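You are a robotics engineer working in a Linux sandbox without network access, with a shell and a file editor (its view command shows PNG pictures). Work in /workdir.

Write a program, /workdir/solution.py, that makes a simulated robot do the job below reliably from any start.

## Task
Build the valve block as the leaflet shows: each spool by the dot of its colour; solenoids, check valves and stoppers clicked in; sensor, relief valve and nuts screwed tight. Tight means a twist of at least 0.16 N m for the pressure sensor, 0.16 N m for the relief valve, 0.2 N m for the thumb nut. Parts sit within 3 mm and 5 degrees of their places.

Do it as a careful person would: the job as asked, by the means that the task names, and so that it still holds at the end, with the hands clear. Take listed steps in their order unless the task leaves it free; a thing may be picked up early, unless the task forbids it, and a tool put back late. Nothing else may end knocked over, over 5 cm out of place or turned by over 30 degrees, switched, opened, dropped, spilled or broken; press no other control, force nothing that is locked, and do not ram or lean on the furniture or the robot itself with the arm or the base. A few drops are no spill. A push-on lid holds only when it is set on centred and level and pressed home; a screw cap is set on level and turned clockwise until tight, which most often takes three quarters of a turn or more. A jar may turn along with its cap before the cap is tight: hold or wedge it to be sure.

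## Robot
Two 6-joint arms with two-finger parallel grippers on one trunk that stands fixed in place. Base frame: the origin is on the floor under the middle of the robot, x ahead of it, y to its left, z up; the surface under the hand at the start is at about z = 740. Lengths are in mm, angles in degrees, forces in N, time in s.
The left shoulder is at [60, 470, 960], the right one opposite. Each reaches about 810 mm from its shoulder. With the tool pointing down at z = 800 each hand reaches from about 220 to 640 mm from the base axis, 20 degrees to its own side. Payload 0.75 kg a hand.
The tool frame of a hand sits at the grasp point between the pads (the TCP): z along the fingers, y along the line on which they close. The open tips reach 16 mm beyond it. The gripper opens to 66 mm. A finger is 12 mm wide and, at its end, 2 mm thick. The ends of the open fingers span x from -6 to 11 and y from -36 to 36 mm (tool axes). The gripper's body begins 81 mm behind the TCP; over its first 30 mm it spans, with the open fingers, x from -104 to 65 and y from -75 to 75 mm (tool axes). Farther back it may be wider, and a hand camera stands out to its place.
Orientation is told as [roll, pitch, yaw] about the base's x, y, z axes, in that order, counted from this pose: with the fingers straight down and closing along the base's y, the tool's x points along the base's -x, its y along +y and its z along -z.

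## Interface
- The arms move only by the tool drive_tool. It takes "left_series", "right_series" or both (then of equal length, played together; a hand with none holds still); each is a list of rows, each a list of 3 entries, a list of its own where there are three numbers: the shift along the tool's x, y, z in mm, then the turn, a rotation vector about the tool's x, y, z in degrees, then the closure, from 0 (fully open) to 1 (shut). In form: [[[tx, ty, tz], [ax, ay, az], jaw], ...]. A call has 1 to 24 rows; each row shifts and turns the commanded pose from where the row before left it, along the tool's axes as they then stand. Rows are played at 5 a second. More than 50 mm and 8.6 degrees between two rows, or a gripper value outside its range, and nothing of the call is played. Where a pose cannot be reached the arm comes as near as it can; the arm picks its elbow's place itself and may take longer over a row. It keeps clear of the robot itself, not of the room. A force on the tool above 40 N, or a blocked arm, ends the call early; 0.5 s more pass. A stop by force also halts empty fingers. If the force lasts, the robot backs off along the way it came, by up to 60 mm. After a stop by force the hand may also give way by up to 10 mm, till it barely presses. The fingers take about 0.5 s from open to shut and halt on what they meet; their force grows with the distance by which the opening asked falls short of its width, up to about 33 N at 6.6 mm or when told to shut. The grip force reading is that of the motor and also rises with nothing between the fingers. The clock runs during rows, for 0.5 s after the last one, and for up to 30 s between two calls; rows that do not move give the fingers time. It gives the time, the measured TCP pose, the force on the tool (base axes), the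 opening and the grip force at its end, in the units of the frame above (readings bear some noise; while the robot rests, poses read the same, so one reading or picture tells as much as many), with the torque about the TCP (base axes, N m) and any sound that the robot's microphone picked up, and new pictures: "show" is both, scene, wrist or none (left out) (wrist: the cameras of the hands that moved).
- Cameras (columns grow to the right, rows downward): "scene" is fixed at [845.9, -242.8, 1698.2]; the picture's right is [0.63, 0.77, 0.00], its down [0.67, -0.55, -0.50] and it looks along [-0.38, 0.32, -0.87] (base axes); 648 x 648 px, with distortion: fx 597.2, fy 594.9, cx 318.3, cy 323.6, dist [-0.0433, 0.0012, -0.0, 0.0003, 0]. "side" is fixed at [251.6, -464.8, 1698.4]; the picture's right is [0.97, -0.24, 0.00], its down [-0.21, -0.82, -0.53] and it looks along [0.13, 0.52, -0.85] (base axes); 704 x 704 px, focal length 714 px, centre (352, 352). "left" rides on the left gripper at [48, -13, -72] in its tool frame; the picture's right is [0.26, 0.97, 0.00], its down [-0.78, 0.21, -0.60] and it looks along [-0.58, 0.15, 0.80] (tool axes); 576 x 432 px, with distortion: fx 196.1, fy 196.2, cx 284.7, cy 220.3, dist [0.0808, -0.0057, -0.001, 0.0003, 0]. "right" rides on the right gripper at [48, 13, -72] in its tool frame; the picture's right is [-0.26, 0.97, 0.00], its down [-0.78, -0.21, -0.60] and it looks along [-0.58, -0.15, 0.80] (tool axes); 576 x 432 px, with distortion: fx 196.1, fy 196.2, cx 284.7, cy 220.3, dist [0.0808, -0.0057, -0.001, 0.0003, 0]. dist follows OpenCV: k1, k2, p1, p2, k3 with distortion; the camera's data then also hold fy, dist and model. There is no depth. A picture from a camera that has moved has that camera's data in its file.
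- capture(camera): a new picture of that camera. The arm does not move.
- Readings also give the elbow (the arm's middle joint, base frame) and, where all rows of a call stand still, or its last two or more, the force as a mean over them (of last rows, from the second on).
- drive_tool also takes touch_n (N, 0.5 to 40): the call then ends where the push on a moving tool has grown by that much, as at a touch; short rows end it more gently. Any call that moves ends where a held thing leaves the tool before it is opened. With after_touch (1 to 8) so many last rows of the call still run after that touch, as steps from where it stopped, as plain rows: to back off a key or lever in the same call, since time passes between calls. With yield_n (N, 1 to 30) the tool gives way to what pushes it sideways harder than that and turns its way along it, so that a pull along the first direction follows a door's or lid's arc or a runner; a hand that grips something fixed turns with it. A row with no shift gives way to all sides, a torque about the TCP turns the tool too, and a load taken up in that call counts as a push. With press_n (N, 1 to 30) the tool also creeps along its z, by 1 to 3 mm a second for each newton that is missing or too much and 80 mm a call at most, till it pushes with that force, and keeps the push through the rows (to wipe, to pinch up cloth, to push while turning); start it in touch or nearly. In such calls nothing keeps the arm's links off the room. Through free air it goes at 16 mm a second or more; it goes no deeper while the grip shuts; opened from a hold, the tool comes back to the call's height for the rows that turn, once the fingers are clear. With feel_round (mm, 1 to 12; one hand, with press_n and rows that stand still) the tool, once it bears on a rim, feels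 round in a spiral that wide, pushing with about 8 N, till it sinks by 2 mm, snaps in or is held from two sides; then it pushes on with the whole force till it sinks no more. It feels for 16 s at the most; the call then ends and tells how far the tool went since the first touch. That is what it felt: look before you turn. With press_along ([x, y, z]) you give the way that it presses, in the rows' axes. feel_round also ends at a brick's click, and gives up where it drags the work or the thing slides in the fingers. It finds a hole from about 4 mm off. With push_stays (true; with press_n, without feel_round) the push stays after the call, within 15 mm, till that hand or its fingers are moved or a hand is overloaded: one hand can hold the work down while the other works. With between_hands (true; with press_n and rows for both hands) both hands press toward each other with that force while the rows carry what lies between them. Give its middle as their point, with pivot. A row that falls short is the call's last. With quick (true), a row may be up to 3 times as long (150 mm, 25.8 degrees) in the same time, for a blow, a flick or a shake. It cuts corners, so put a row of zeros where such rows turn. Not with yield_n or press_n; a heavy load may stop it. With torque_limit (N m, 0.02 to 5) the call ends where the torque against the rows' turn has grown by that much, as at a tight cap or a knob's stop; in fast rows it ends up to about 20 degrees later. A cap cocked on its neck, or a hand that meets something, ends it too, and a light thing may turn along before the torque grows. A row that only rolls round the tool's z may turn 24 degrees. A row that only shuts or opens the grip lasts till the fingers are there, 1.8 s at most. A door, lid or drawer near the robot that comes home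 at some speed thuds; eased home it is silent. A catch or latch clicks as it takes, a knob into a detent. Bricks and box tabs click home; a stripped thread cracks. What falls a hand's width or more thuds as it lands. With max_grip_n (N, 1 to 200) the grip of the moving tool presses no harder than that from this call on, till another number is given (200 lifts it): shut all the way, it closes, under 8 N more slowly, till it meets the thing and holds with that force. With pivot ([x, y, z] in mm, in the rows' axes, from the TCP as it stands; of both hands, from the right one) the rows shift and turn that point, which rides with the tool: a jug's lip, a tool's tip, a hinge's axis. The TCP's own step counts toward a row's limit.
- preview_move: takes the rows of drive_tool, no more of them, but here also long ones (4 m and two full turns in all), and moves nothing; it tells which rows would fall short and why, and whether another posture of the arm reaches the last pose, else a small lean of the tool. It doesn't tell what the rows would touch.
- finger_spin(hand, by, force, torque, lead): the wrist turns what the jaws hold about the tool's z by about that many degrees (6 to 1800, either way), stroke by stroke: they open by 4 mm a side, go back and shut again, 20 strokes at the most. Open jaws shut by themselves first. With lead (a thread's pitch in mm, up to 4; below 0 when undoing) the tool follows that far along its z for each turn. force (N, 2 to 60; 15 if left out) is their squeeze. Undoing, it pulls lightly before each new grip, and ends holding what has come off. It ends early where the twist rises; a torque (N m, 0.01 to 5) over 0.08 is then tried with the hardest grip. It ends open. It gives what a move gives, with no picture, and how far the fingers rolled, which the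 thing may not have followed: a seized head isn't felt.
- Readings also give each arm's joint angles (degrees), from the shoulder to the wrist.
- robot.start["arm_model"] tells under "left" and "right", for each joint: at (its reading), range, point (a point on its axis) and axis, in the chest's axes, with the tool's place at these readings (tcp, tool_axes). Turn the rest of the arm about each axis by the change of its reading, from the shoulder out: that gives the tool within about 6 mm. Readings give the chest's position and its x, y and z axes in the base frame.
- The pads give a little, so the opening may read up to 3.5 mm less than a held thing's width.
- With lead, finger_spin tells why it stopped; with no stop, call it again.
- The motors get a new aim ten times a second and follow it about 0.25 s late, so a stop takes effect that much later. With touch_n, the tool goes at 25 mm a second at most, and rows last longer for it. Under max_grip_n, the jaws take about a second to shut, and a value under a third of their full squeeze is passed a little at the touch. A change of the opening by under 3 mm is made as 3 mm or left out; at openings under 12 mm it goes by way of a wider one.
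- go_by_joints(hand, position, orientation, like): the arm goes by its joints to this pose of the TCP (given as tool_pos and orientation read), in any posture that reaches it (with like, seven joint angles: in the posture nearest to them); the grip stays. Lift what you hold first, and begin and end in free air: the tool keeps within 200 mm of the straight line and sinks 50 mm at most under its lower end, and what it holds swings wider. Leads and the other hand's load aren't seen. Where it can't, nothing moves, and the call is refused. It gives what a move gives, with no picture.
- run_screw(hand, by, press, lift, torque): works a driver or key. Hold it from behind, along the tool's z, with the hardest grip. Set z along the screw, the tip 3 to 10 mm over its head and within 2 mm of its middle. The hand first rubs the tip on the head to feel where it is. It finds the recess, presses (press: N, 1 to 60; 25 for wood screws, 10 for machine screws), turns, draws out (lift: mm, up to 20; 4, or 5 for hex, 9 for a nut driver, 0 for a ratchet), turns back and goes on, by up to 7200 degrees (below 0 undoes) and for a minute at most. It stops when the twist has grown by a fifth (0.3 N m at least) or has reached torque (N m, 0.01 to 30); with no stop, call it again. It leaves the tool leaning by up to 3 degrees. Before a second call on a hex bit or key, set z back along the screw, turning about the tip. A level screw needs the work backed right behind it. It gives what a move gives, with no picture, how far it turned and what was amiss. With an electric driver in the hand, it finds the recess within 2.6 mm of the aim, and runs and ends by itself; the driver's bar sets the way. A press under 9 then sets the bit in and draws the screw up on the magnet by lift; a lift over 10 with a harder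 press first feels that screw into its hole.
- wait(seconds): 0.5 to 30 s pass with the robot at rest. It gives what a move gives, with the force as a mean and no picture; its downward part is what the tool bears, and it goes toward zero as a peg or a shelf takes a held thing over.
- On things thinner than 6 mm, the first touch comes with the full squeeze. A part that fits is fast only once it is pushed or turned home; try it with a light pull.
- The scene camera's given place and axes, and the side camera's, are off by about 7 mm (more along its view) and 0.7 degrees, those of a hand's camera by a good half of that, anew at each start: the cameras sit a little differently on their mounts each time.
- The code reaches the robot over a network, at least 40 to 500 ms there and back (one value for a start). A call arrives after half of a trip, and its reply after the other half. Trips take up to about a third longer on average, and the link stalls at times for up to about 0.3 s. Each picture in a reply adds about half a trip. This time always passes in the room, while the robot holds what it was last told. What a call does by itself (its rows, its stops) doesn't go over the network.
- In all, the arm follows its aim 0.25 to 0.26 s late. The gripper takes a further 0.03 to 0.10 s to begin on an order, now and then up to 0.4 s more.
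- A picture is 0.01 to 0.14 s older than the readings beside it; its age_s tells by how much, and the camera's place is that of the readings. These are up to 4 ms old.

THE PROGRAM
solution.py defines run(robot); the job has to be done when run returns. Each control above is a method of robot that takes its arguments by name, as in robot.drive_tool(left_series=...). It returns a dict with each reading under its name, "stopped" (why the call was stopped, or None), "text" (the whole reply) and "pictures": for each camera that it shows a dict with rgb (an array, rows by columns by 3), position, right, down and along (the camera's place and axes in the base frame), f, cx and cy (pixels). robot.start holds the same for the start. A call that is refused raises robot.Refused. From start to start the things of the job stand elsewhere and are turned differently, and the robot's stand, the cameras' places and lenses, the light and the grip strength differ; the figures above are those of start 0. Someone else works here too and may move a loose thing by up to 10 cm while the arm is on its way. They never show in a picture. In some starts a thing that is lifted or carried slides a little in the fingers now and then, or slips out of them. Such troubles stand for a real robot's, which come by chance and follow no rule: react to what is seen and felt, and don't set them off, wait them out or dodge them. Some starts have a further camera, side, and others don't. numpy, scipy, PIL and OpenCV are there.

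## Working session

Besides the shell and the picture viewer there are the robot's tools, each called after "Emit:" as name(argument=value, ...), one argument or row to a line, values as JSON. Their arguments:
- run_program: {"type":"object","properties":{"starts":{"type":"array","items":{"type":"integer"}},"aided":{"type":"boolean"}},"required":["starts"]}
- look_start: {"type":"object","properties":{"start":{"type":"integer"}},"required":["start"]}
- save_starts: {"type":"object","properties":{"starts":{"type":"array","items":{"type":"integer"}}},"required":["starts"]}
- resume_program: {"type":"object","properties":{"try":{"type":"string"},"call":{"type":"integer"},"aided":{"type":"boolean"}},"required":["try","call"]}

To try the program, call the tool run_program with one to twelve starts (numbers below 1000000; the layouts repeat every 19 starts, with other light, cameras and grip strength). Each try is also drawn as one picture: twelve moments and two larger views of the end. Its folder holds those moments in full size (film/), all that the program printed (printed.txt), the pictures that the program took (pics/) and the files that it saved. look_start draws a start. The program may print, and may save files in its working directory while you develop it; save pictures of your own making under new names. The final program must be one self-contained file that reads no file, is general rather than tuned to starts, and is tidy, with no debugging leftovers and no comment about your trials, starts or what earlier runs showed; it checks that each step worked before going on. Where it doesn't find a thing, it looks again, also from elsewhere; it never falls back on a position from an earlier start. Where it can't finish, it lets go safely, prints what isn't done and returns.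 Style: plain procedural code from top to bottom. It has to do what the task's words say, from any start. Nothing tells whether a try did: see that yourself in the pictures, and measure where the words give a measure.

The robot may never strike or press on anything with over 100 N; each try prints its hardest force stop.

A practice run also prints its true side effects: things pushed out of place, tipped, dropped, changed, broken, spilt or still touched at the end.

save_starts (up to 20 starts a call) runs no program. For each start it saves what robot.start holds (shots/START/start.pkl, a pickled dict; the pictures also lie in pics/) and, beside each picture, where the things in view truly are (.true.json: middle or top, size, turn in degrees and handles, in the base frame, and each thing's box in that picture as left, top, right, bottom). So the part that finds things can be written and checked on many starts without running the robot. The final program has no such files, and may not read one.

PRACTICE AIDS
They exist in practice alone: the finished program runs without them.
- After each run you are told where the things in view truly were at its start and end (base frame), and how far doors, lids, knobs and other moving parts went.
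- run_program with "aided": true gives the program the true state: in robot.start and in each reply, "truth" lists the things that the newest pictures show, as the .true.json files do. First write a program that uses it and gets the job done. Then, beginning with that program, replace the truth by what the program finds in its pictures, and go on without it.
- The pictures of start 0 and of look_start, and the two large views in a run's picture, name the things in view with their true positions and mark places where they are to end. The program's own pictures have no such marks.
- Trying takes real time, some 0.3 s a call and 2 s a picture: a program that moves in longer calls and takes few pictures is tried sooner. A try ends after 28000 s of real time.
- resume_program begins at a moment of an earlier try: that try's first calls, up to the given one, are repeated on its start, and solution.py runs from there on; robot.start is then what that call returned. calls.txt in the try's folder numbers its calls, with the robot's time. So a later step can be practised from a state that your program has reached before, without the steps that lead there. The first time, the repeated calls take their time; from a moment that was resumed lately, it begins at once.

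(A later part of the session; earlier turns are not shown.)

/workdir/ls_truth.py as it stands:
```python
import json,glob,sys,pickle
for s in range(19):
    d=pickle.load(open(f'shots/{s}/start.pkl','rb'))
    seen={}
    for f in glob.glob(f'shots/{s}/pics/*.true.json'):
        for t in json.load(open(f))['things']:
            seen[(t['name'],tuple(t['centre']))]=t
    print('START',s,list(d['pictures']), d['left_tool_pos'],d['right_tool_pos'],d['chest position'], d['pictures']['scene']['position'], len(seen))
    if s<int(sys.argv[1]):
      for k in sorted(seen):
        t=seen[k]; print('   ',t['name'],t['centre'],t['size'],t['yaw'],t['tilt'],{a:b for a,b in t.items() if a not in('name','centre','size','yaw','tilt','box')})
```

View /workdir/v/a.png

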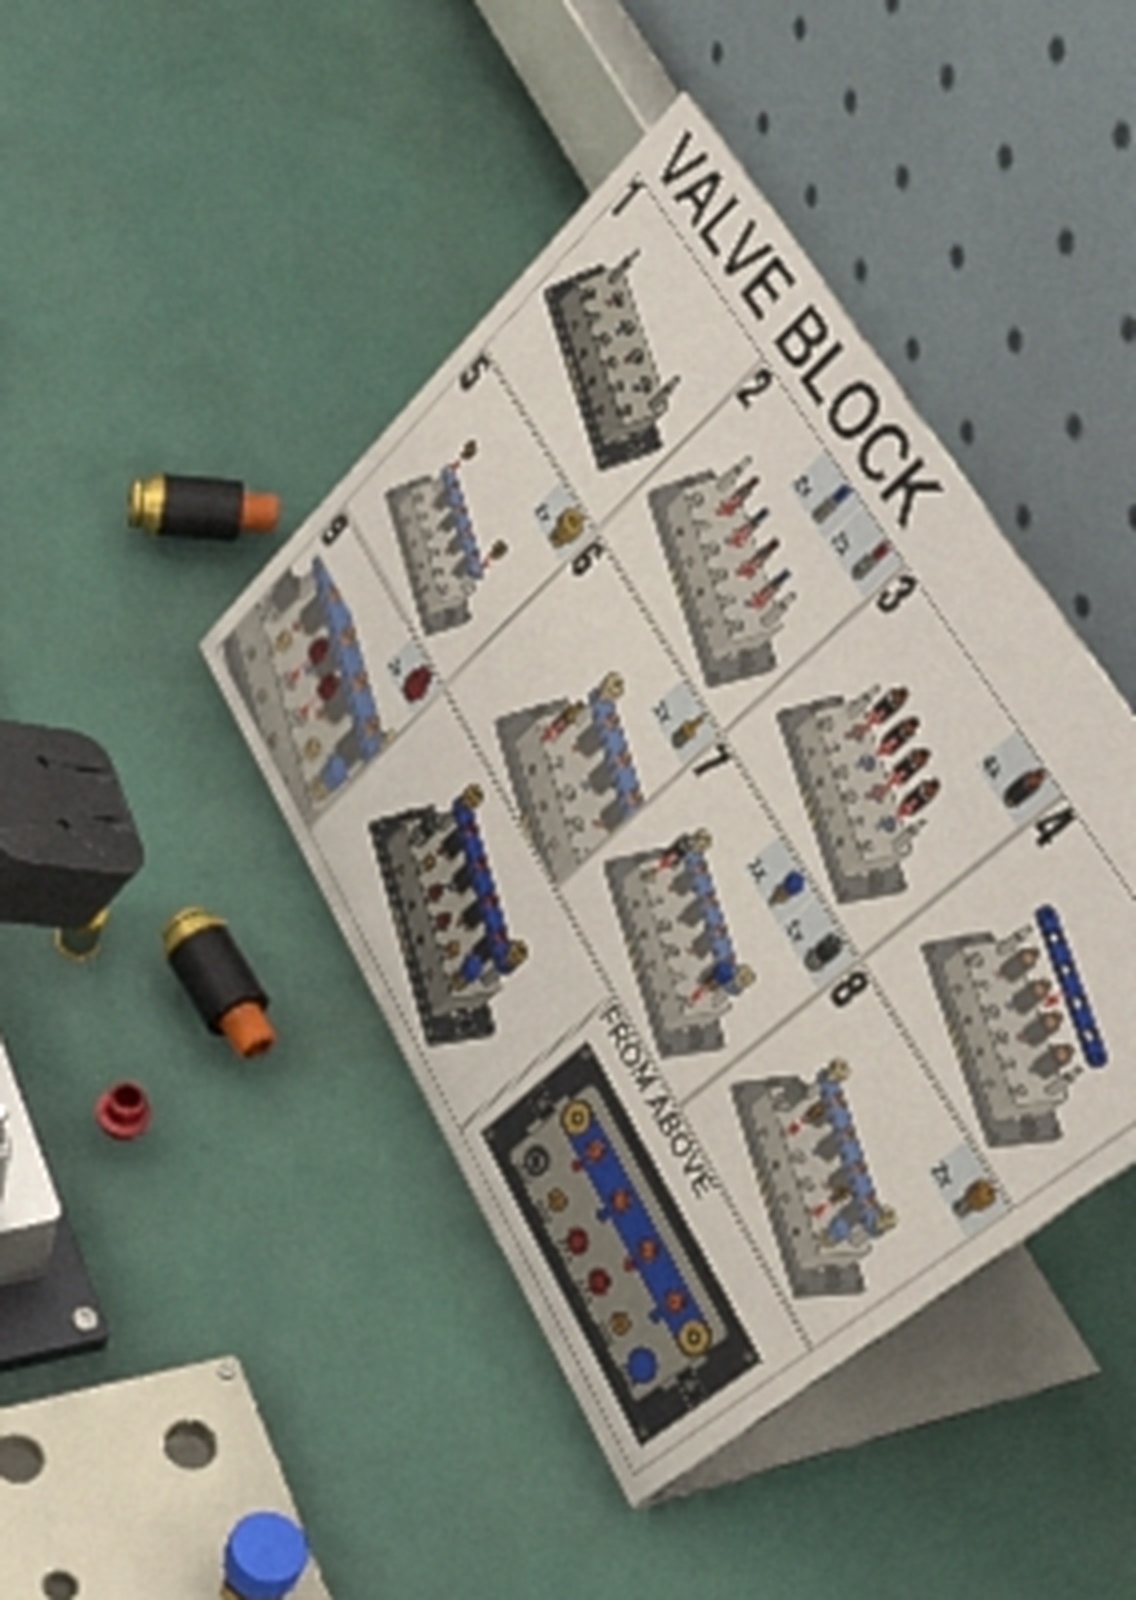

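View /workdir/v/b.png

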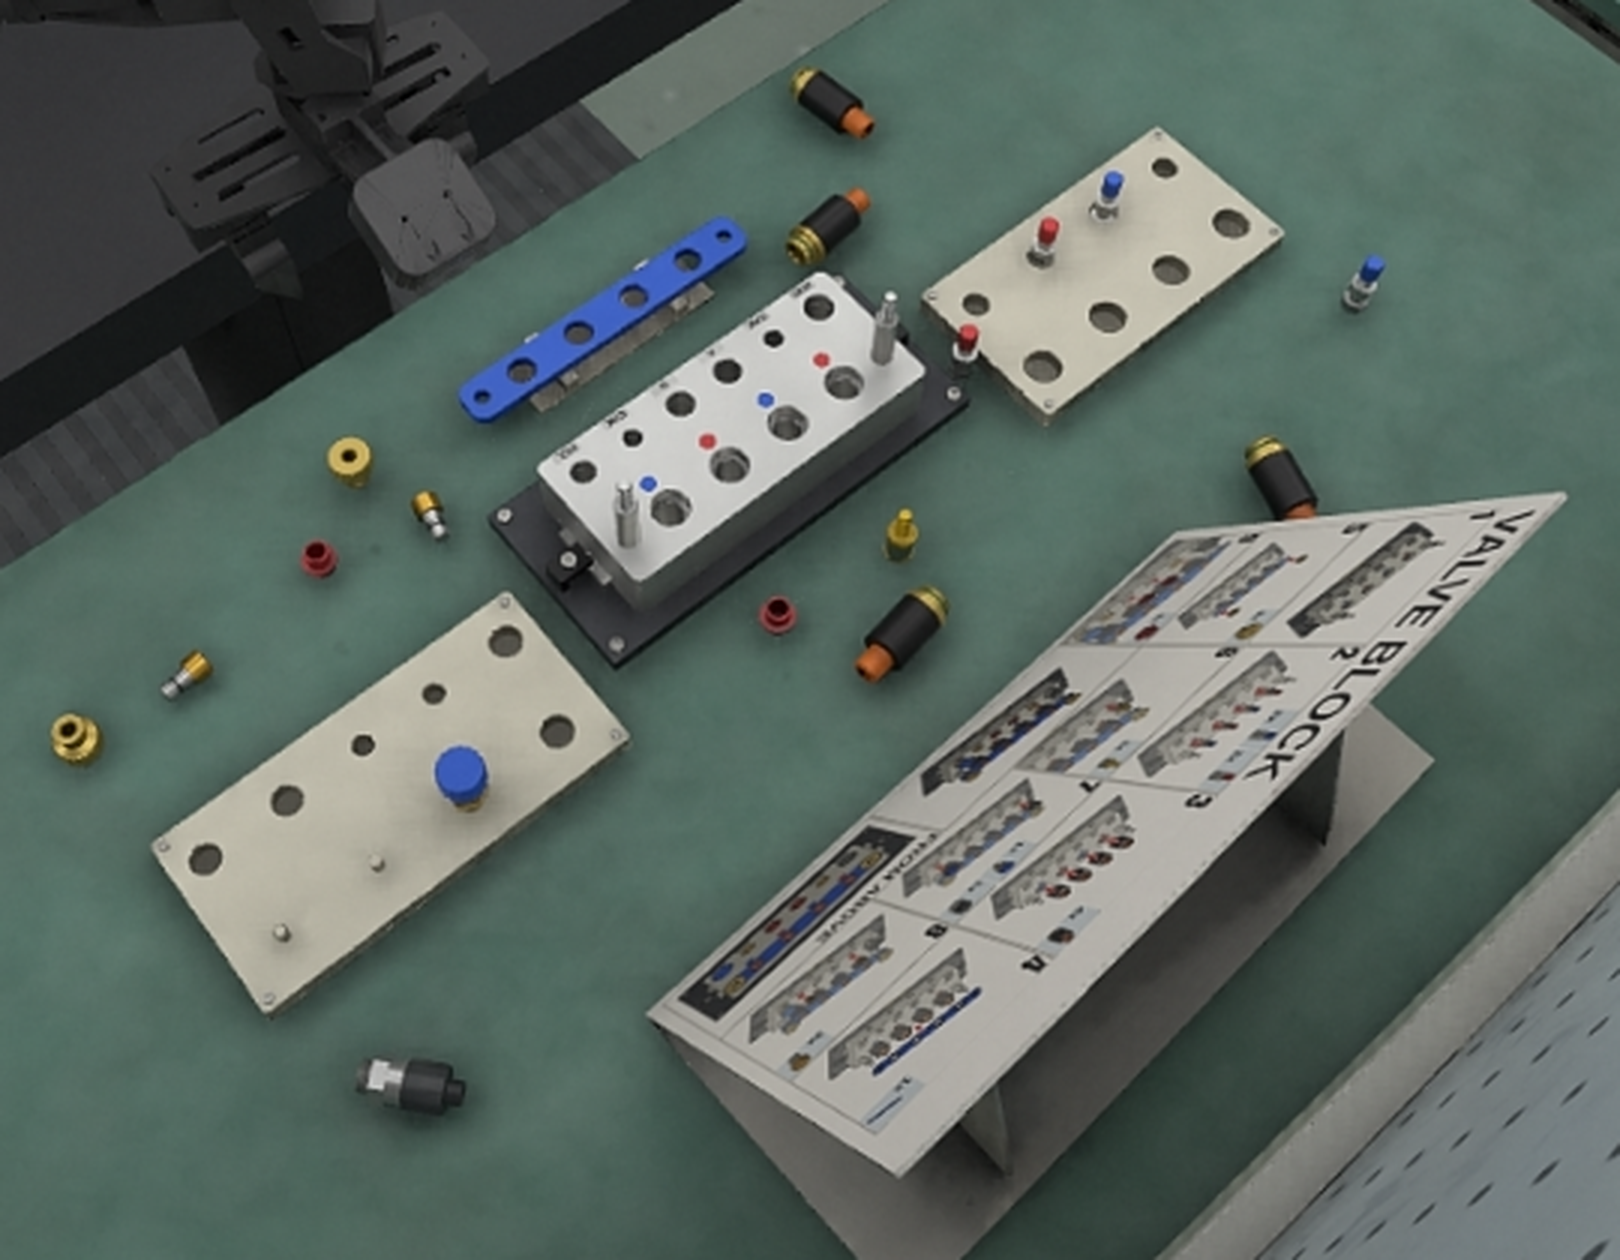

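```bash
cd /workdir; python3 ls_truth.py 19 | awk '/START/{print $1,$2; next}{print}' | sed 's/{.*//; s/\.0//g' | python3 -c "
import sys,re
cur=None
for l in sys.stdin:
    if l.startswith('START'): print(); print(l.strip(),end=': '); continue
    m=re.match(r'\s*(.*?) \[(.*?)\] \[(.*?)\] (\S+) (\S+)',l)
    n={'blue spool':'B','red spool':'R','check valve':'chk','oil strainer':'str','port stopper':'stop','retaining strap':'STRAP','shift solenoid':'sol','thumb nut':'nut'}[m[1]]
    print(f'{n}({m[2].replace(\" \",\"\")}|{m[5]})',end=' ')
"
python3 -c "
from PIL import Image
for k,ss in enumerate([(1,2,3,4,5,6),(7,8,9,10,11,12),(13,14,15,16,17,18)]):
  W=Image.new('RGB',(3*648,2*648))
  for i,s in enumerate(ss):
    W.paste(Image.open(f'shots/{s}/pics/000_scene.png').resize((648,648)),(i%3*648,i//3*648))
  W.save(f'v/m{k}.png')
"
```

```text
START 0: B(460,404,768|0) B(609,486,764|0) chk(357,-234,748|90) chk(363,-65,748|90) str(553,138,763|0) stop(344,-133,751|0) stop(542,52,751|0) R(460,346,768|0) R(485,253,764|0) STRAP(320,100,758|0) sol(277,328,754|90) sol(353,258,754|90) sol(597,97,754|90) sol(675,340,754|90) nut(305,-83,753|0) nut(351,-300,753|180) 
START 1: B(353,379,764|0) B(370,419,764|0) chk(354,-219,748|90) chk(413,-194,748|90) str(675,-265,763|0) stop(654,-91,751|0) stop(685,-328,751|0) R(350,332,764|0) R(368,186,764|0) STRAP(370,50,758|0) sol(476,512,754|90) sol(600,32,754|90) sol(628,163,754|90) sol(691,484,754|90) nut(412,-35,753|90) nut(556,-380,753|0) 
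START 2: B(277,120,764|0) B(346,316,764|0) chk(304,-244,748|90) chk(371,-250,748|90) str(277,-314,763|0) stop(319,-362,751|0) stop(362,-425,751|0) R(362,9,764|0) R(377,124,764|0) STRAP(320,-100,758|0) sol(329,134,754|90) sol(539,329,754|90) sol(556,-43,754|90) sol(598,-138,754|90) nut(489,-444,769|0) nut(519,-496,769|0) 
START 3: B(428,545,764|0) B(485,544,764|0) chk(375,-122,748|90) chk(462,-15,748|90) str(612,284,763|0) stop(578,32,751|0) stop(634,26,751|0) R(304,273,764|0) R(356,313,764|0) STRAP(370,150,758|0) sol(427,315,757|83) sol(441,631,754|90) sol(450,456,754|90) sol(633,129,754|90) nut(444,-57,753|0) nut(555,-210,769|0) 
START 4: B(203,75,764|0) B(424,271,764|0) chk(369,-412,748|90) chk(374,-476,748|90) str(559,-85,763|0) stop(292,-391,751|0) stop(641,-456,751|0) R(272,103,764|0) R(346,5,764|0) STRAP(270,-150,758|0) sol(293,239,754|90) sol(519,-33,754|90) sol(523,78,754|90) sol(533,165,754|90) nut(428,-491,769|0) nut(504,-291,753|0) 
START 5: B(340,469,764|0) B(381,409,764|0) chk(421,33,748|90) chk(519,-50,759|0) str(624,175,763|0) stop(261,132,751|0) stop(617,-66,751|0) R(270,344,764|0) R(365,360,764|0) STRAP(320,200,758|0) sol(276,443,754|90) sol(565,286,754|90) sol(566,178,754|90) sol(621,457,754|90) nut(469,-192,769|0) nut(478,-248,753|0) 
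START 6: B(361,409,764|0) B(372,556,764|0) chk(416,-214,748|90) chk(458,-130,759|0) str(590,-241,763|0) stop(338,-223,751|0) stop(702,-274,751|0) R(353,356,764|0) R(388,295,764|0) STRAP(320,100,758|0) sol(314,284,754|90) sol(367,231,754|90) sol(581,360,754|91) sol(584,302,754|90) nut(396,-126,753|0) nut(555,-338,753|0) 
START 7: B(368,393,764|0) B(437,148,764|0) chk(306,-176,748|90) chk(378,-304,748|90) str(398,-191,763|0) stop(546,-200,755|14) stop(671,-258,751|0) R(336,183,764|0) R(394,100,764|0) STRAP(370,-50,758|0) sol(334,103,754|90) sol(611,-12,754|90) sol(619,-160,754|90) sol(625,370,754|90) nut(467,-337,753|0) nut(592,-438,769|0) 
START 8: B(320,383,764|0) B(455,529,764|0) chk(293,-189,748|90) chk(371,-37,748|90) str(406,-305,763|0) stop(347,-260,751|0) stop(559,-215,751|0) R(291,252,764|0) R(390,274,764|0) STRAP(319,100,758|0) sol(338,300,754|90) sol(343,214,754|90) sol(368,521,754|90) sol(564,85,754|90) nut(477,-198,769|0) nut(546,-38,753|0) 
START 9: B(392,436,764|0) B(453,342,764|0) chk(467,-194,748|90) chk(508,-228,759|0) str(324,-359,763|0) stop(368,-92,751|0) stop(422,-202,751|0) R(381,208,764|0) R(510,238,768|0) STRAP(370,50,758|0) sol(328,440,754|90) sol(450,210,757|81) sol(615,256,754|90) sol(741,422,754|90) nut(372,-180,753|0) nut(533,-183,769|0) 
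START 10: B(373,256,764|0) B(521,231,764|0) chk(402,-356,748|90) chk(458,-478,759|0) str(348,-210,759|60) stop(343,-408,751|0) stop(382,-532,751|0) R(267,-10,764|0) R(341,62,764|0) STRAP(320,-200,758|0) sol(559,-239,754|90) sol(598,-131,754|90) sol(611,136,754|90) sol(708,148,754|90) nut(313,-358,753|0) nut(574,-322,753|0) 
START 11: B(414,472,764|0) B(460,462,768|0) chk(303,-159,748|90) chk(354,-107,748|90) str(635,148,763|0) stop(400,-120,751|0) stop(624,-95,751|0) R(355,233,764|0) R(469,242,760|53) STRAP(320,100,758|0) sol(292,364,754|90) sol(294,282,754|90) sol(469,588,754|90) sol(571,155,754|90) nut(418,-345,753|0) nut(605,-260,753|0) 
START 12: B(364,396,764|0) B(391,477,764|0) chk(318,-125,748|90) chk(374,-57,748|90) str(395,-103,763|0) stop(264,-59,751|0) stop(361,-278,751|0) R(289,297,764|0) R(459,253,764|0) STRAP(320,100,758|0) sol(288,437,754|90) sol(381,326,754|90) sol(545,103,754|90) sol(621,363,754|90) nut(416,-158,753|0) nut(559,-291,754|10) 
START 13: B(274,91,764|0) B(426,191,764|0) chk(268,-507,748|90) chk(286,-348,748|90) str(566,-171,763|0) stop(275,-443,751|0) stop(354,-452,751|0) R(271,-99,764|0) R(275,31,764|0) STRAP(320,-200,758|0) sol(280,-30,754|90) sol(337,48,754|90) sol(373,259,754|90) sol(638,138,754|90) nut(580,-388,753|0) nut(607,-321,753|0) 
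START 14: B(383,365,764|0) B(471,515,764|0) chk(416,-134,748|90) chk(458,-178,759|0) str(578,-207,763|0) stop(360,-124,751|0) stop(520,-337,751|0) R(375,292,764|0) R(460,346,768|0) STRAP(320,100,758|0) sol(303,271,754|90) sol(312,356,754|90) sol(360,441,754|90) sol(530,174,757|83) nut(306,-172,753|0) nut(418,-303,753|0) 
START 15: B(389,370,764|0) B(423,292,764|0) chk(458,-278,759|0) chk(608,-36,748|90) str(366,-181,763|0) stop(260,-235,751|0) stop(455,-150,752|11) R(273,271,764|0) R(366,119,764|0) STRAP(320,0,758|0) sol(290,161,754|90) sol(537,423,754|90) sol(621,371,754|90) sol(635,182,754|90) nut(331,-223,753|0) nut(603,-97,753|0) 
START 16: B(367,205,764|0) B(580,283,764|0) chk(293,-253,748|90) chk(380,-294,748|90) str(551,-167,763|0) stop(326,-393,751|0) stop(425,-548,751|0) R(456,53,764|0) R(460,146,768|0) STRAP(320,-100,758|0) sol(348,145,754|90) sol(572,-47,754|90) sol(588,43,754|90) sol(612,149,754|90) nut(487,-225,765|0) nut(568,-255,753|0) 
START 17: B(269,163,764|0) B(554,317,764|0) chk(455,-250,748|80) chk(567,-371,748|90) str(348,-399,763|0) stop(303,-277,751|0) stop(614,-352,751|0) R(351,111,764|0) R(392,97,764|0) STRAP(320,-100,758|0) sol(273,68,754|90) sol(300,328,754|90) sol(624,195,754|90) sol(668,111,754|90) nut(503,-346,769|0) nut(508,-535,753|0) 
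START 18: B(353,355,764|0) B(460,404,768|0) chk(350,-43,748|90) chk(458,-178,759|0) str(472,-364,763|0) stop(263,-215,751|0) stop(431,-333,750|107) R(368,274,764|0) R(424,386,764|0) STRAP(320,100,758|0) sol(386,548,754|90) sol(572,145,754|90) sol(583,-1,754|90) sol(625,357,754|90) nut(372,-175,753|0) nut(604,-197,753|0) 
```

View /workdir/v/m0.png

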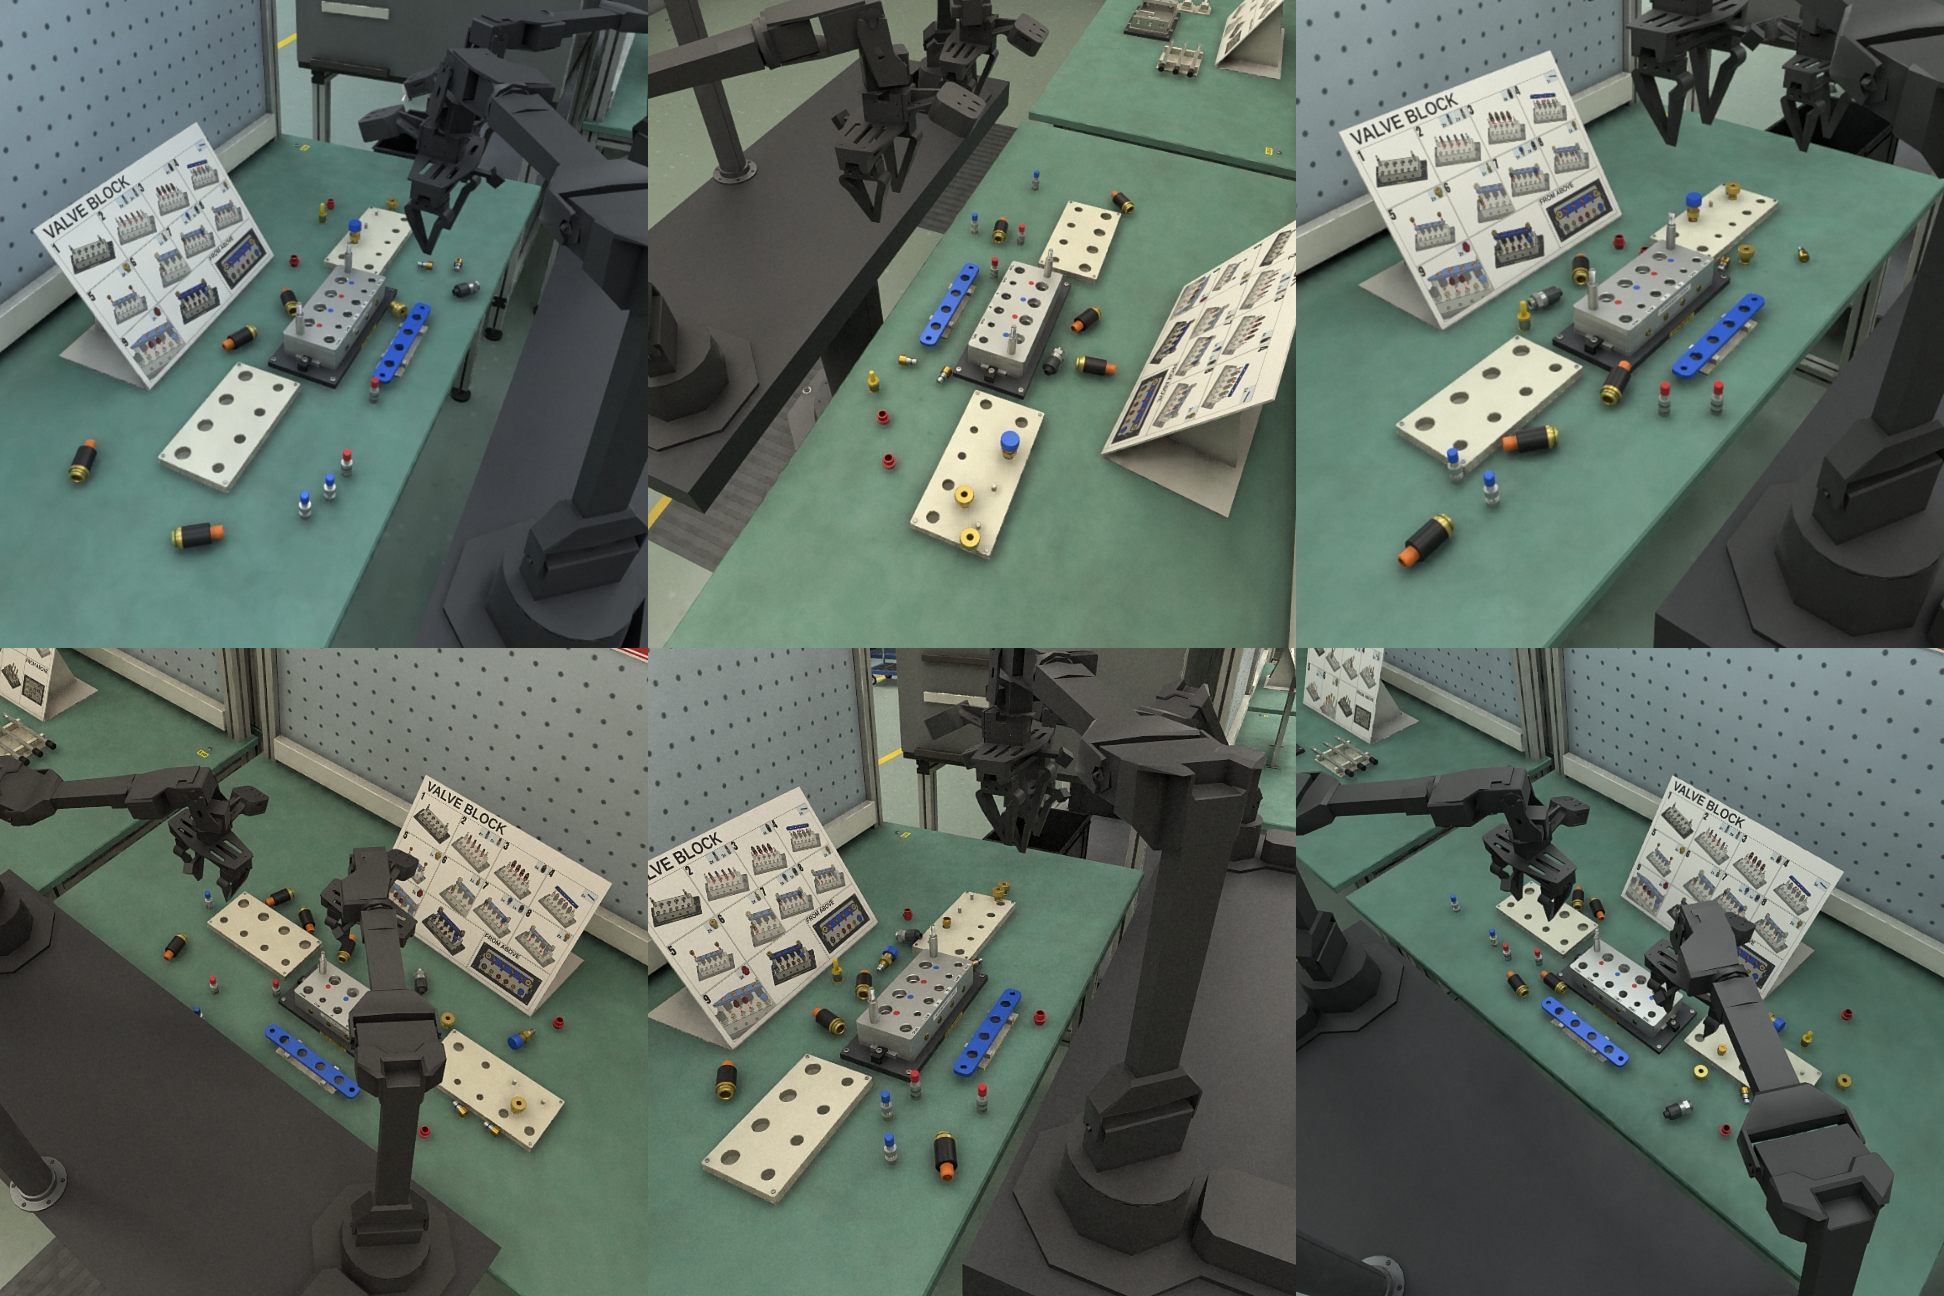

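View /workdir/v/m1.png

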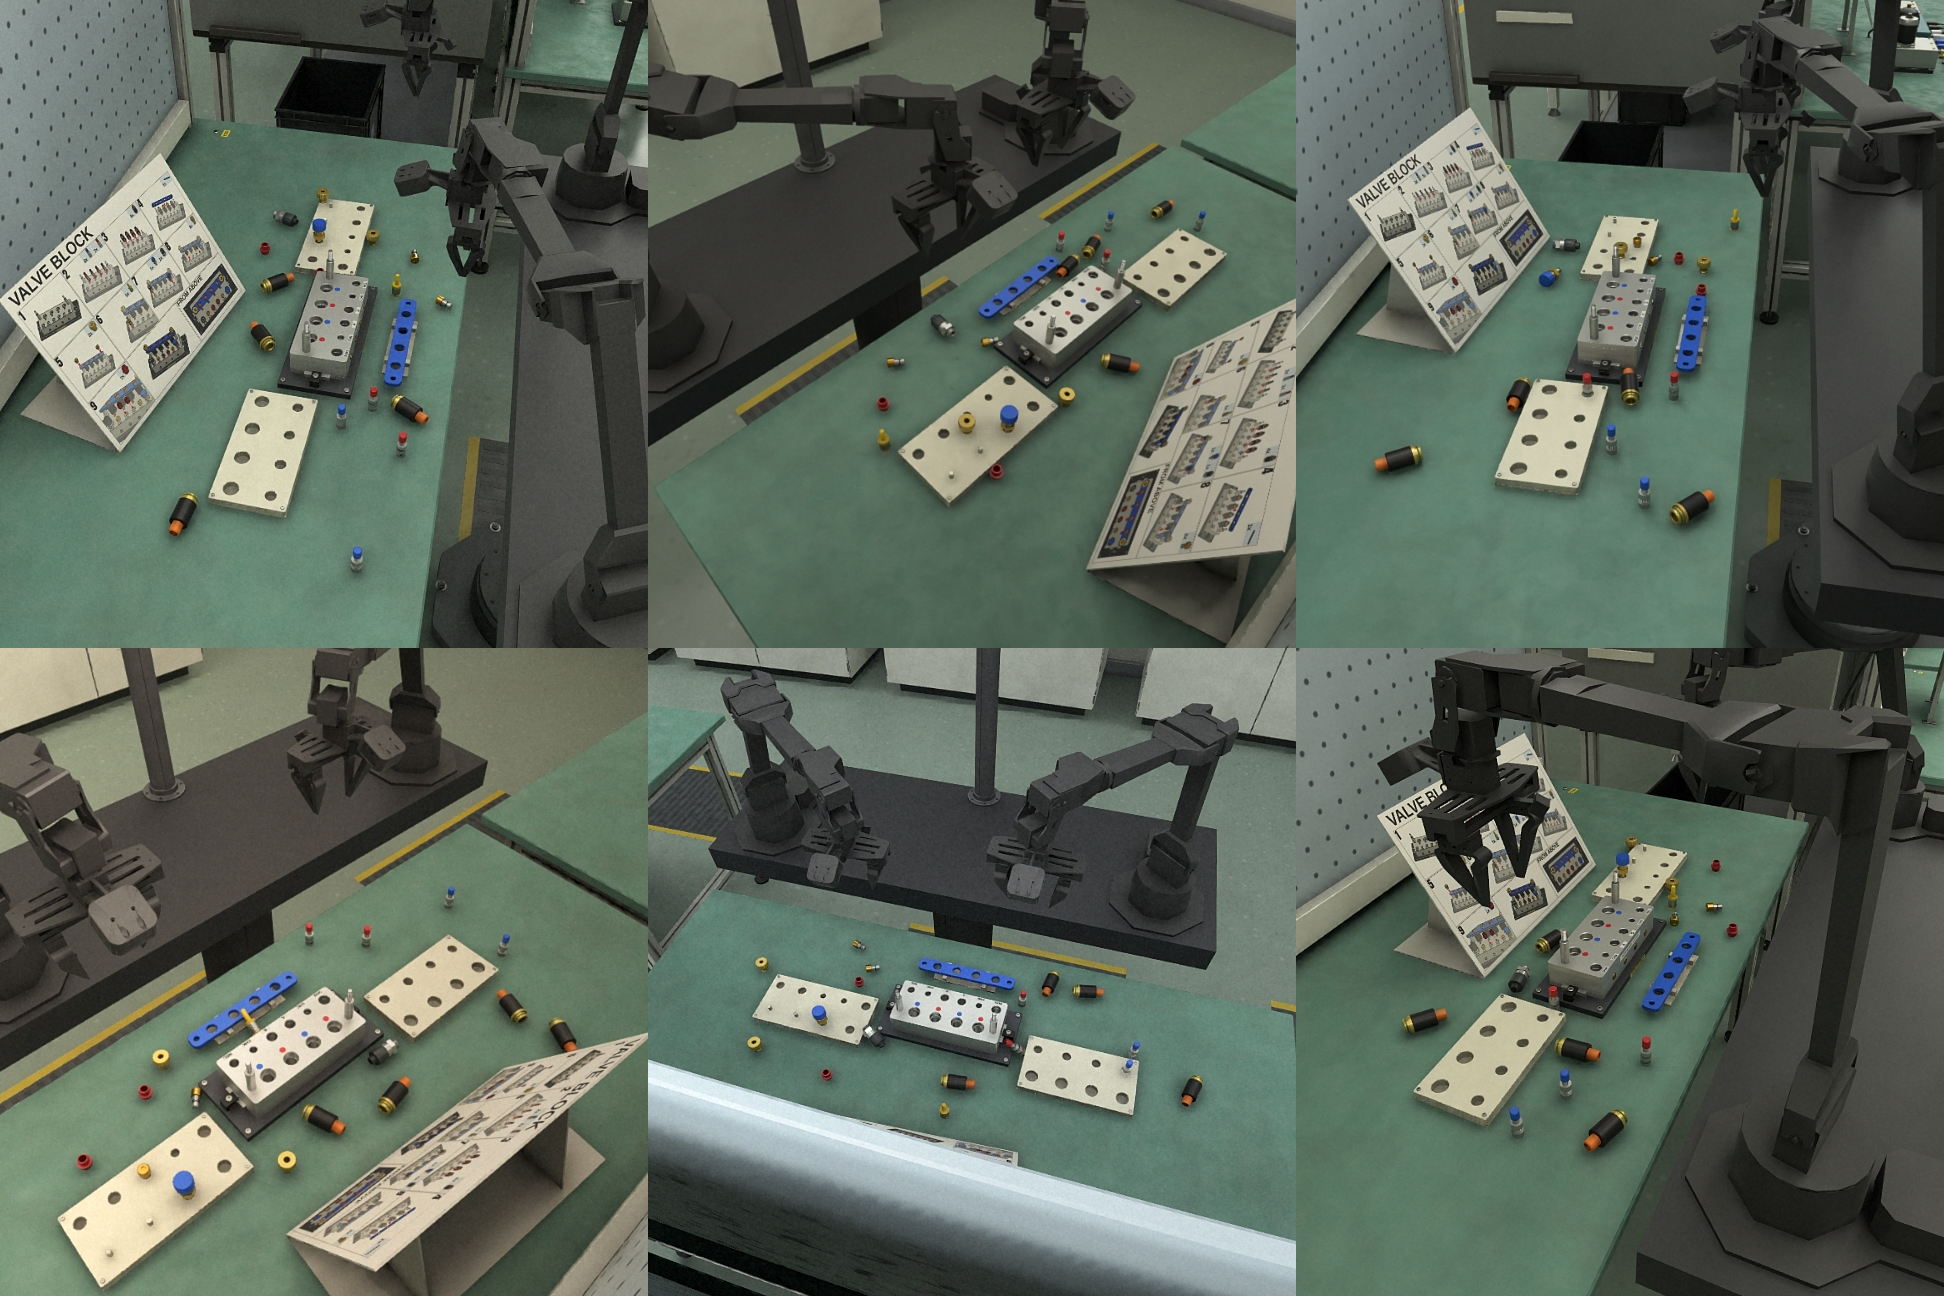

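```bash
cd /workdir; cat > solution.py <<'E'
import numpy as np, os, sys, time
from scipy.spatial.transform import Rotation as Rot
R0=np.diag([-1.,1,-1])
def pose(r,h):
    return np.array(r[h+'_tool_pos'],float), Rot.from_euler('xyz',r[h+'_orientation'],degrees=True).as_matrix()@R0
def rows(p0,A0,p1,A1,jaw,step=40,ang=8):
    rv=Rot.from_matrix(A0.T@A1).as_rotvec(degrees=True)
    n=int(max(1,np.ceil(np.linalg.norm(p1-p0)/step),np.ceil(np.linalg.norm(rv)/ang)))
    out=[];A=A0
    for i in range(n):
        out.append([(A.T@(p1-p0)/n).tolist(),(rv/n).tolist(),jaw]);A=A@Rot.from_rotvec(rv/n,degrees=True).as_matrix()
    return out
def run(robot):
    print(os.getcwd(),os.listdir('.'),os.path.exists('/workdir/shots'),os.cpu_count(),sys.version)
    print([a for a in dir(robot) if not a.startswith('_')])
    r=robot.start
    print(r.get('truth'))
    for i in range(3):
        r=robot.drive_tool(left_series=[[[0,0,0],[0,0,0],0]]); print(r['time'],r['left_tool_pos'],r['left_orientation'])
    print(r['text']); print(list(r))
    p,A=pose(r,'left')
    for tgt,e in [((420,230,900),(0,0,0)),((420,100,880),(0,20,0)),((450,100,850),(0,0,0)),((560,100,950),(0,-20,0))]:
        p1=np.array(tgt,float);A1=Rot.from_euler('xyz',e,degrees=True).as_matrix()@R0
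        t=time.time()
        r=robot.drive_tool(left_series=rows(p,A,p1,A1,0),show='wrist'); p,A=p1,A1
        print(tgt,e,r['time'],r['left_tool_pos'],r['left_orientation'],r['left_wrist_force'],r['stopped'],time.time()-t)
        r=robot.wait(seconds=1)
        print(tgt,e,r['time'],r['left_tool_pos'],r['left_orientation'],r['left_wrist_force'],r['stopped'],time.time()-t)
    r=robot.capture(camera='scene')
    print(r['text']);print(r.get('truth'))
E
```

```text
(no output)
```

Emit:
run_program(
  starts=[0],
  aided=true,
)

```text
start 0: the program ran to its end; ended at 16 s after 12 calls; force stops 0; side effects: none; picture: runs/002_start0/film.png
truly, at the start (base frame, mm): red spool middle [460.0, 346.0, 768.0], turned -90.0 degrees; blue spool middle [609.0, 486.0, 764.0], turned -44.0 degrees; red spool middle [485.0, 253.0, 764.0], turned -166.0 degrees; blue spool middle [460.0, 404.0, 768.0], turned -90.0 degrees; oil strainer middle [553.0, 138.0, 763.0], turned -94.0 degrees; retaining strap middle [320.0, 100.0, 758.0], turned -90.0 degrees; shift solenoid middle [675.0, 340.0, 754.0], turned -20.0 degrees; shift solenoid middle [277.0, 328.0, 754.0], turned 5.0 degrees; shift solenoid middle [353.0, 258.0, 754.0], turned 97.0 degrees; shift solenoid middle [597.0, 97.0, 754.0], turned -82.0 degrees; check valve middle [363.0, -65.0, 748.0], turned -12.0 degrees; port stopper middle [542.0, 52.0, 751.0], turned -148.0 degrees; thumb nut middle [305.0, -83.0, 753.0], turned -144.0 degrees; check valve middle [357.0, -234.0, 748.0], turned -83.0 degrees; port stopper middle [344.0, -133.0, 751.0], turned -49.0 degrees; thumb nut middle [351.0, -300.0, 753.0], turned -10.0 degrees
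truly, at the end (base frame, mm): red spool middle [460.0, 346.0, 768.0], turned -90.0 degrees; blue spool middle [609.0, 486.0, 764.0], turned -44.0 degrees; red spool middle [485.0, 253.0, 764.0], turned -166.0 degrees; blue spool middle [460.0, 404.0, 768.0], turned -90.0 degrees; oil strainer middle [553.0, 138.0, 763.0], turned -94.0 degrees; retaining strap middle [320.0, 100.0, 758.0], turned -90.0 degrees; shift solenoid middle [675.0, 340.0, 754.0], turned -20.0 degrees; shift solenoid middle [277.0, 328.0, 754.0], turned 5.0 degrees; shift solenoid middle [353.0, 258.0, 754.0], turned 97.0 degrees; shift solenoid middle [597.0, 97.0, 754.0], turned -82.0 degrees; check valve middle [363.0, -65.0, 748.0], turned -12.0 degrees; port stopper middle [542.0, 52.0, 751.0], turned -148.0 degrees; thumb nut middle [305.0, -83.0, 753.0], turned -144.0 degrees; check valve middle [357.0, -234.0, 748.0], turned -83.0 degrees; port stopper middle [344.0, -133.0, 751.0], turned -49.0 degrees; thumb nut middle [351.0, -300.0, 753.0], turned -10.0 degrees
 950) (0, -20, 0) 14.1 [558.9, 98.2, 948.7] [0.4, -19.6, 0.1] [-4.0, 3.1, -0.9] None 2.4320714473724365
(560, 100, 950) (0, -20, 0) 15.9 [559.3, 98.2, 949.1] [0.4, -19.7, -0.1] [-3.8, 3.1, -0.7] None 3.6288866996765137
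taken
[{'name': 'red spool', 'centre': [460.0, 346.0, 768.0], 'size': [16.0, 16.0, 48.0], 'yaw': -90.0, 'tilt': 0, 'foot_top_z': [744.0, 792.0]}, {'name': 'blue spool', 'centre': [609.0, 486.0, 764.0], 'size': [16.0, 16.0, 48.0], 'yaw': -44.0, 'tilt': 0, 'foot_top_z': [740.0, 788.0]}, {'name': 'red spool', 'centre': [485.0, 253.0, 764.0], 'size': [16.0, 16.0, 48.0], 'yaw': -166.0, 'tilt': 0, 'foot_top_z': [740.0, 788.0]}, {'name': 'blue spool', 'centre': [460.0, 404.0, 768.0], 'size': [16.0, 16.0, 48.0], 'yaw': -90.0, 'tilt': 0, 'foot_top_z': [744.0, 792.0]}, {'name': 'oil strainer', 'centre': [553.0, 138.0, 763.0], 'size': [18.0, 18.0, 47.0], 'yaw': -94.0, 'tilt': 0, 'foot_top_z': [740.0, 787.0]}, {'name': 'retaining strap', 'centre': [320.0, 100.0, 758.0], 'size': [216.0, 30.0, 8.0], 'yaw': -90.0, 'tilt': 0, 'foot_top_z': [754.0, 762.0]}, {'name': 'shift solenoid', 'centre': [675.0, 340.0, 754.0], 'size': [28.0, 28.0, 64.0], 'yaw': -20.0, 'tilt': 90, 'foot_top_z': [740.0, 768.0]}, {'name': 'shift solenoid', 'centre': [277.0, 328.0, 754.0], 'size': [28.0, 28.0, 64.0], 'yaw': 5.0, 'tilt': 90, 'foot_top_z': [740.0, 768.0]}, {'name': 'shift solenoid', 'centre': [353.0, 258.0, 754.0], 'size': [28.0, 28.0, 64.0], 'yaw': 97.0, 'tilt': 90, 'foot_top_z': [740.0, 768.0]}, {'name': 'shift solenoid', 'centre': [597.0, 97.0, 754.0], 'size': [28.0, 28.0, 64.0], 'yaw': -82.0, 'tilt': 90, 'foot_top_z': [740.0, 768.0]}, {'name': 'check valve', 'centre': [363.0, -65.0, 748.0], 'size': [17.0, 17.0, 30.0], 'yaw': -12.0, 'tilt': 90, 'foot_top_z': [740.0, 757.0]}, {'name': 'port stopper', 'centre': [542.0, 52.0, 751.0], 'size': [21.0, 21.0, 22.0], 'yaw': -148.0, 'tilt': 0, 'foot_top_z': [740.0, 761.0]}, {'name': 'thumb nut', 'centre': [305.0, -83.0, 753.0], 'size': [26.0, 26.0, 26.0], 'yaw':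 -144.0, 'tilt': 0, 'foot_top_z': [740.0, 766.0]}, {'name': 'check valve', 'centre': [357.0, -234.0, 748.0], 'size': [17.0, 17.0, 30.0], 'yaw': -83.0, 'tilt': 90, 'foot_top_z': [740.0, 757.0]}, {'name': 'port stopper', 'centre': [344.0, -133.0, 751.0], 'size': [21.0, 21.0, 22.0], 'yaw': -49.0, 'tilt': 0, 'foot_top_z': [740.0, 761.0]}, {'name': 'thumb nut', 'centre': [351.0, -300.0, 753.0], 'size': [26.0, 26.0, 26.0], 'yaw': -10.0, 'tilt': 180, 'foot_top_z': [740.0, 766.0]}]
```

```bash
cd /workdir; ls -R runs/002_start0 | head -50; cut -c1-400 runs/002_start0/printed.txt; cat runs/002_start0/calls.txt | cut -c1-200
```

```text
runs/002_start0:
calls.txt
film
film.png
pics
printed.txt
solution.py

runs/002_start0/film:
00_0s.png
01_0s.png
02_6s.png
03_6s.png
04_6s.png
05_13s.png
06_13s.png
07_16s.png
08_16s.png
09_16s.png
10_16s.png
11_16s.png

runs/002_start0/pics:
000_left.json
000_left.png
000_right.json
000_right.png
000_scene.json
000_scene.png
000_side.json
000_side.png
004_left.json
004_left.png
007_left.json
007_left.png
009_left.json
009_left.png
012_left.json
012_left.png
014_scene.json
014_scene.png
/workdir/runs/002_start0 ['.link', 'solution.py', 'printed.txt', 'pics'] True 2 3.13.15 (main, Aug  5 2026, 12:25:43) [GCC 15.3.0]
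['Refused', 'start']
[{'name': 'red spool', 'centre': [460.0, 346.0, 768.0], 'size': [16.0, 16.0, 48.0], 'yaw': -90.0, 'tilt': 0, 'foot_top_z': [744.0, 792.0]}, {'name': 'blue spool', 'centre': [609.0, 486.0, 764.0], 'size': [16.0, 16.0, 48.0], 'yaw': -44.0, 'tilt': 0, 'foot_top_z': [740.0, 788.0]}, {'name': 'red spool', 'centre': [485.0, 253.0, 764.0], 'size': [16.0, 16.0, 48.0], 'yaw': -166.0, 'tilt': 0, 'foot_top_z
0.9 [395.2, 291.8, 1047.9] [0.6, 1.2, -0.1]
1.8 [395.2, 291.8, 1048.0] [0.6, 1.2, -0.1]
2.7 [395.2, 291.8, 1048.0] [0.6, 1.2, -0.1]
time: 2.7
left_tool_pos: [395.2, 291.8, 1048.0]
left_orientation: [0.6, 1.2, -0.1]
left_wrist_force: [-0.7, 0.0, 0.1]
left_mean force: [-0.47, -0.18, -0.6]
left_wrist_torque: [0.0, -0.06, 0.02]
left_width: 66.1
left_grip_force: 0.0
left_joint angles: [27.9, 4.8, 0.0, 86.3, 0.1, 90.2, 27.8]
left_elbow: [134.9, 430.0, 1253.9]
right_tool_pos: [346.7, -60.2, 1000.0]
right_orientation: [-1.1, 0.7, 0.4]
right_wrist_force: [0.2, 0.2, -0.6]
right_mean force: [0.65, 0.58, 0.46]
right_wrist_torque: [-0.03, 0.0, 0.0]
right_width: 66.1
right_grip_force: 0.0
right_joint angles: [55.0, 30.9, 0.0, 56.7, 0.0, 93.8, 54.6]
right_elbow: [176.9, -302.1, 1187.0]
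left joints allow a turn about the tool's z of: [200.0, -140.0]
chest position: [0.2, -0.1, 960.0]
chest axes: [[1.0, 0.0, 0.0], [0.0, 1.0, 0.0], [0.0, 0.0, 1.0]]
['stopped', 'text', 'time', 'left_tool_pos', 'left_orientation', 'left_wrist_force', 'left_mean force', 'left_wrist_torque', 'left_width', 'left_grip_force', 'left_joint angles', 'left_elbow', 'right_tool_pos', 'right_orientation', 'right_wrist_force', 'right_mean force', 'right_wrist_torque', 'right_width', 'right_grip_force', 'right_joint angles', 'right_elbow', "left joints allow a turn about t
(420, 230, 900) (0, 0, 0) 4.3 [424.8, 231.2, 905.6] [-0.2, -0.5, -0.1] [0.6, 0.0, 0.2] None 1.5894770622253418
(420, 230, 900) (0, 0, 0) 6.1 [425.0, 231.1, 904.4] [-0.2, -0.4, -0.1] [-0.7, 0.9, 1.1] None 2.694071054458618
(420, 100, 880) (0, 20, 0) 7.6 [421.5, 101.8, 878.8] [0.3, 19.6, 0.1] [-2.7, 2.7, 0.4] None 2.1104259490966797
(420, 100, 880) (0, 20, 0) 9.4 [422.3, 100.7, 879.3] [0.3, 19.6, 0.0] [-3.8, 3.2, -0.1] None 3.2008633613586426
(450, 100, 850) (0, 0, 0) 10.8 [452.4, 101.2, 839.1] [1.0, 0.9, -0.2] [4.4, -2.6, 0.1] None 1.7689762115478516
(450, 100, 850) (0, 0, 0) 12.6 [452.9, 101.1, 839.3] [1.0, 0.7, -0.2] [3.9, -3.2, -0.5] None 2.948808193206787
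(560, 100, 950) (0, -20, 0) 14.1 [558.9, 98.2, 948.7] [0.4, -19.6, 0.1] [-4.0, 3.1, -0.9] None 2.4320714473724365
(560, 100, 950) (0, -20, 0) 15.9 [559.3, 98.2, 949.1] [0.4, -19.7, -0.1] [-3.8, 3.1, -0.7] None 3.6288866996765137
taken
[{'name': 'red spool', 'centre': [460.0, 346.0, 768.0], 'size': [16.0, 16.0, 48.0], 'yaw': -90.0, 'tilt': 0, 'foot_top_z': [744.0, 792.0]}, {'name': 'blue spool', 'centre': [609.0, 486.0, 764.0], 'size': [16.0, 16.0, 48.0], 'yaw': -44.0, 'tilt': 0, 'foot_top_z': [740.0, 788.0]}, {'name': 'red spool', 'centre': [485.0, 253.0, 764.0], 'size': [16.0, 16.0, 48.0], 'yaw': -166.0, 'tilt': 0, 'foot_top_z
1 0.9 s drive_tool
2 1.8 s drive_tool
3 2.7 s drive_tool
4 4.3 s drive_tool
5 6.1 s wait
6 7.6 s drive_tool
7 9.4 s wait
8 10.8 s drive_tool
9 12.6 s wait
10 14.1 s drive_tool
11 15.9 s wait
12 16.1 s capture
```

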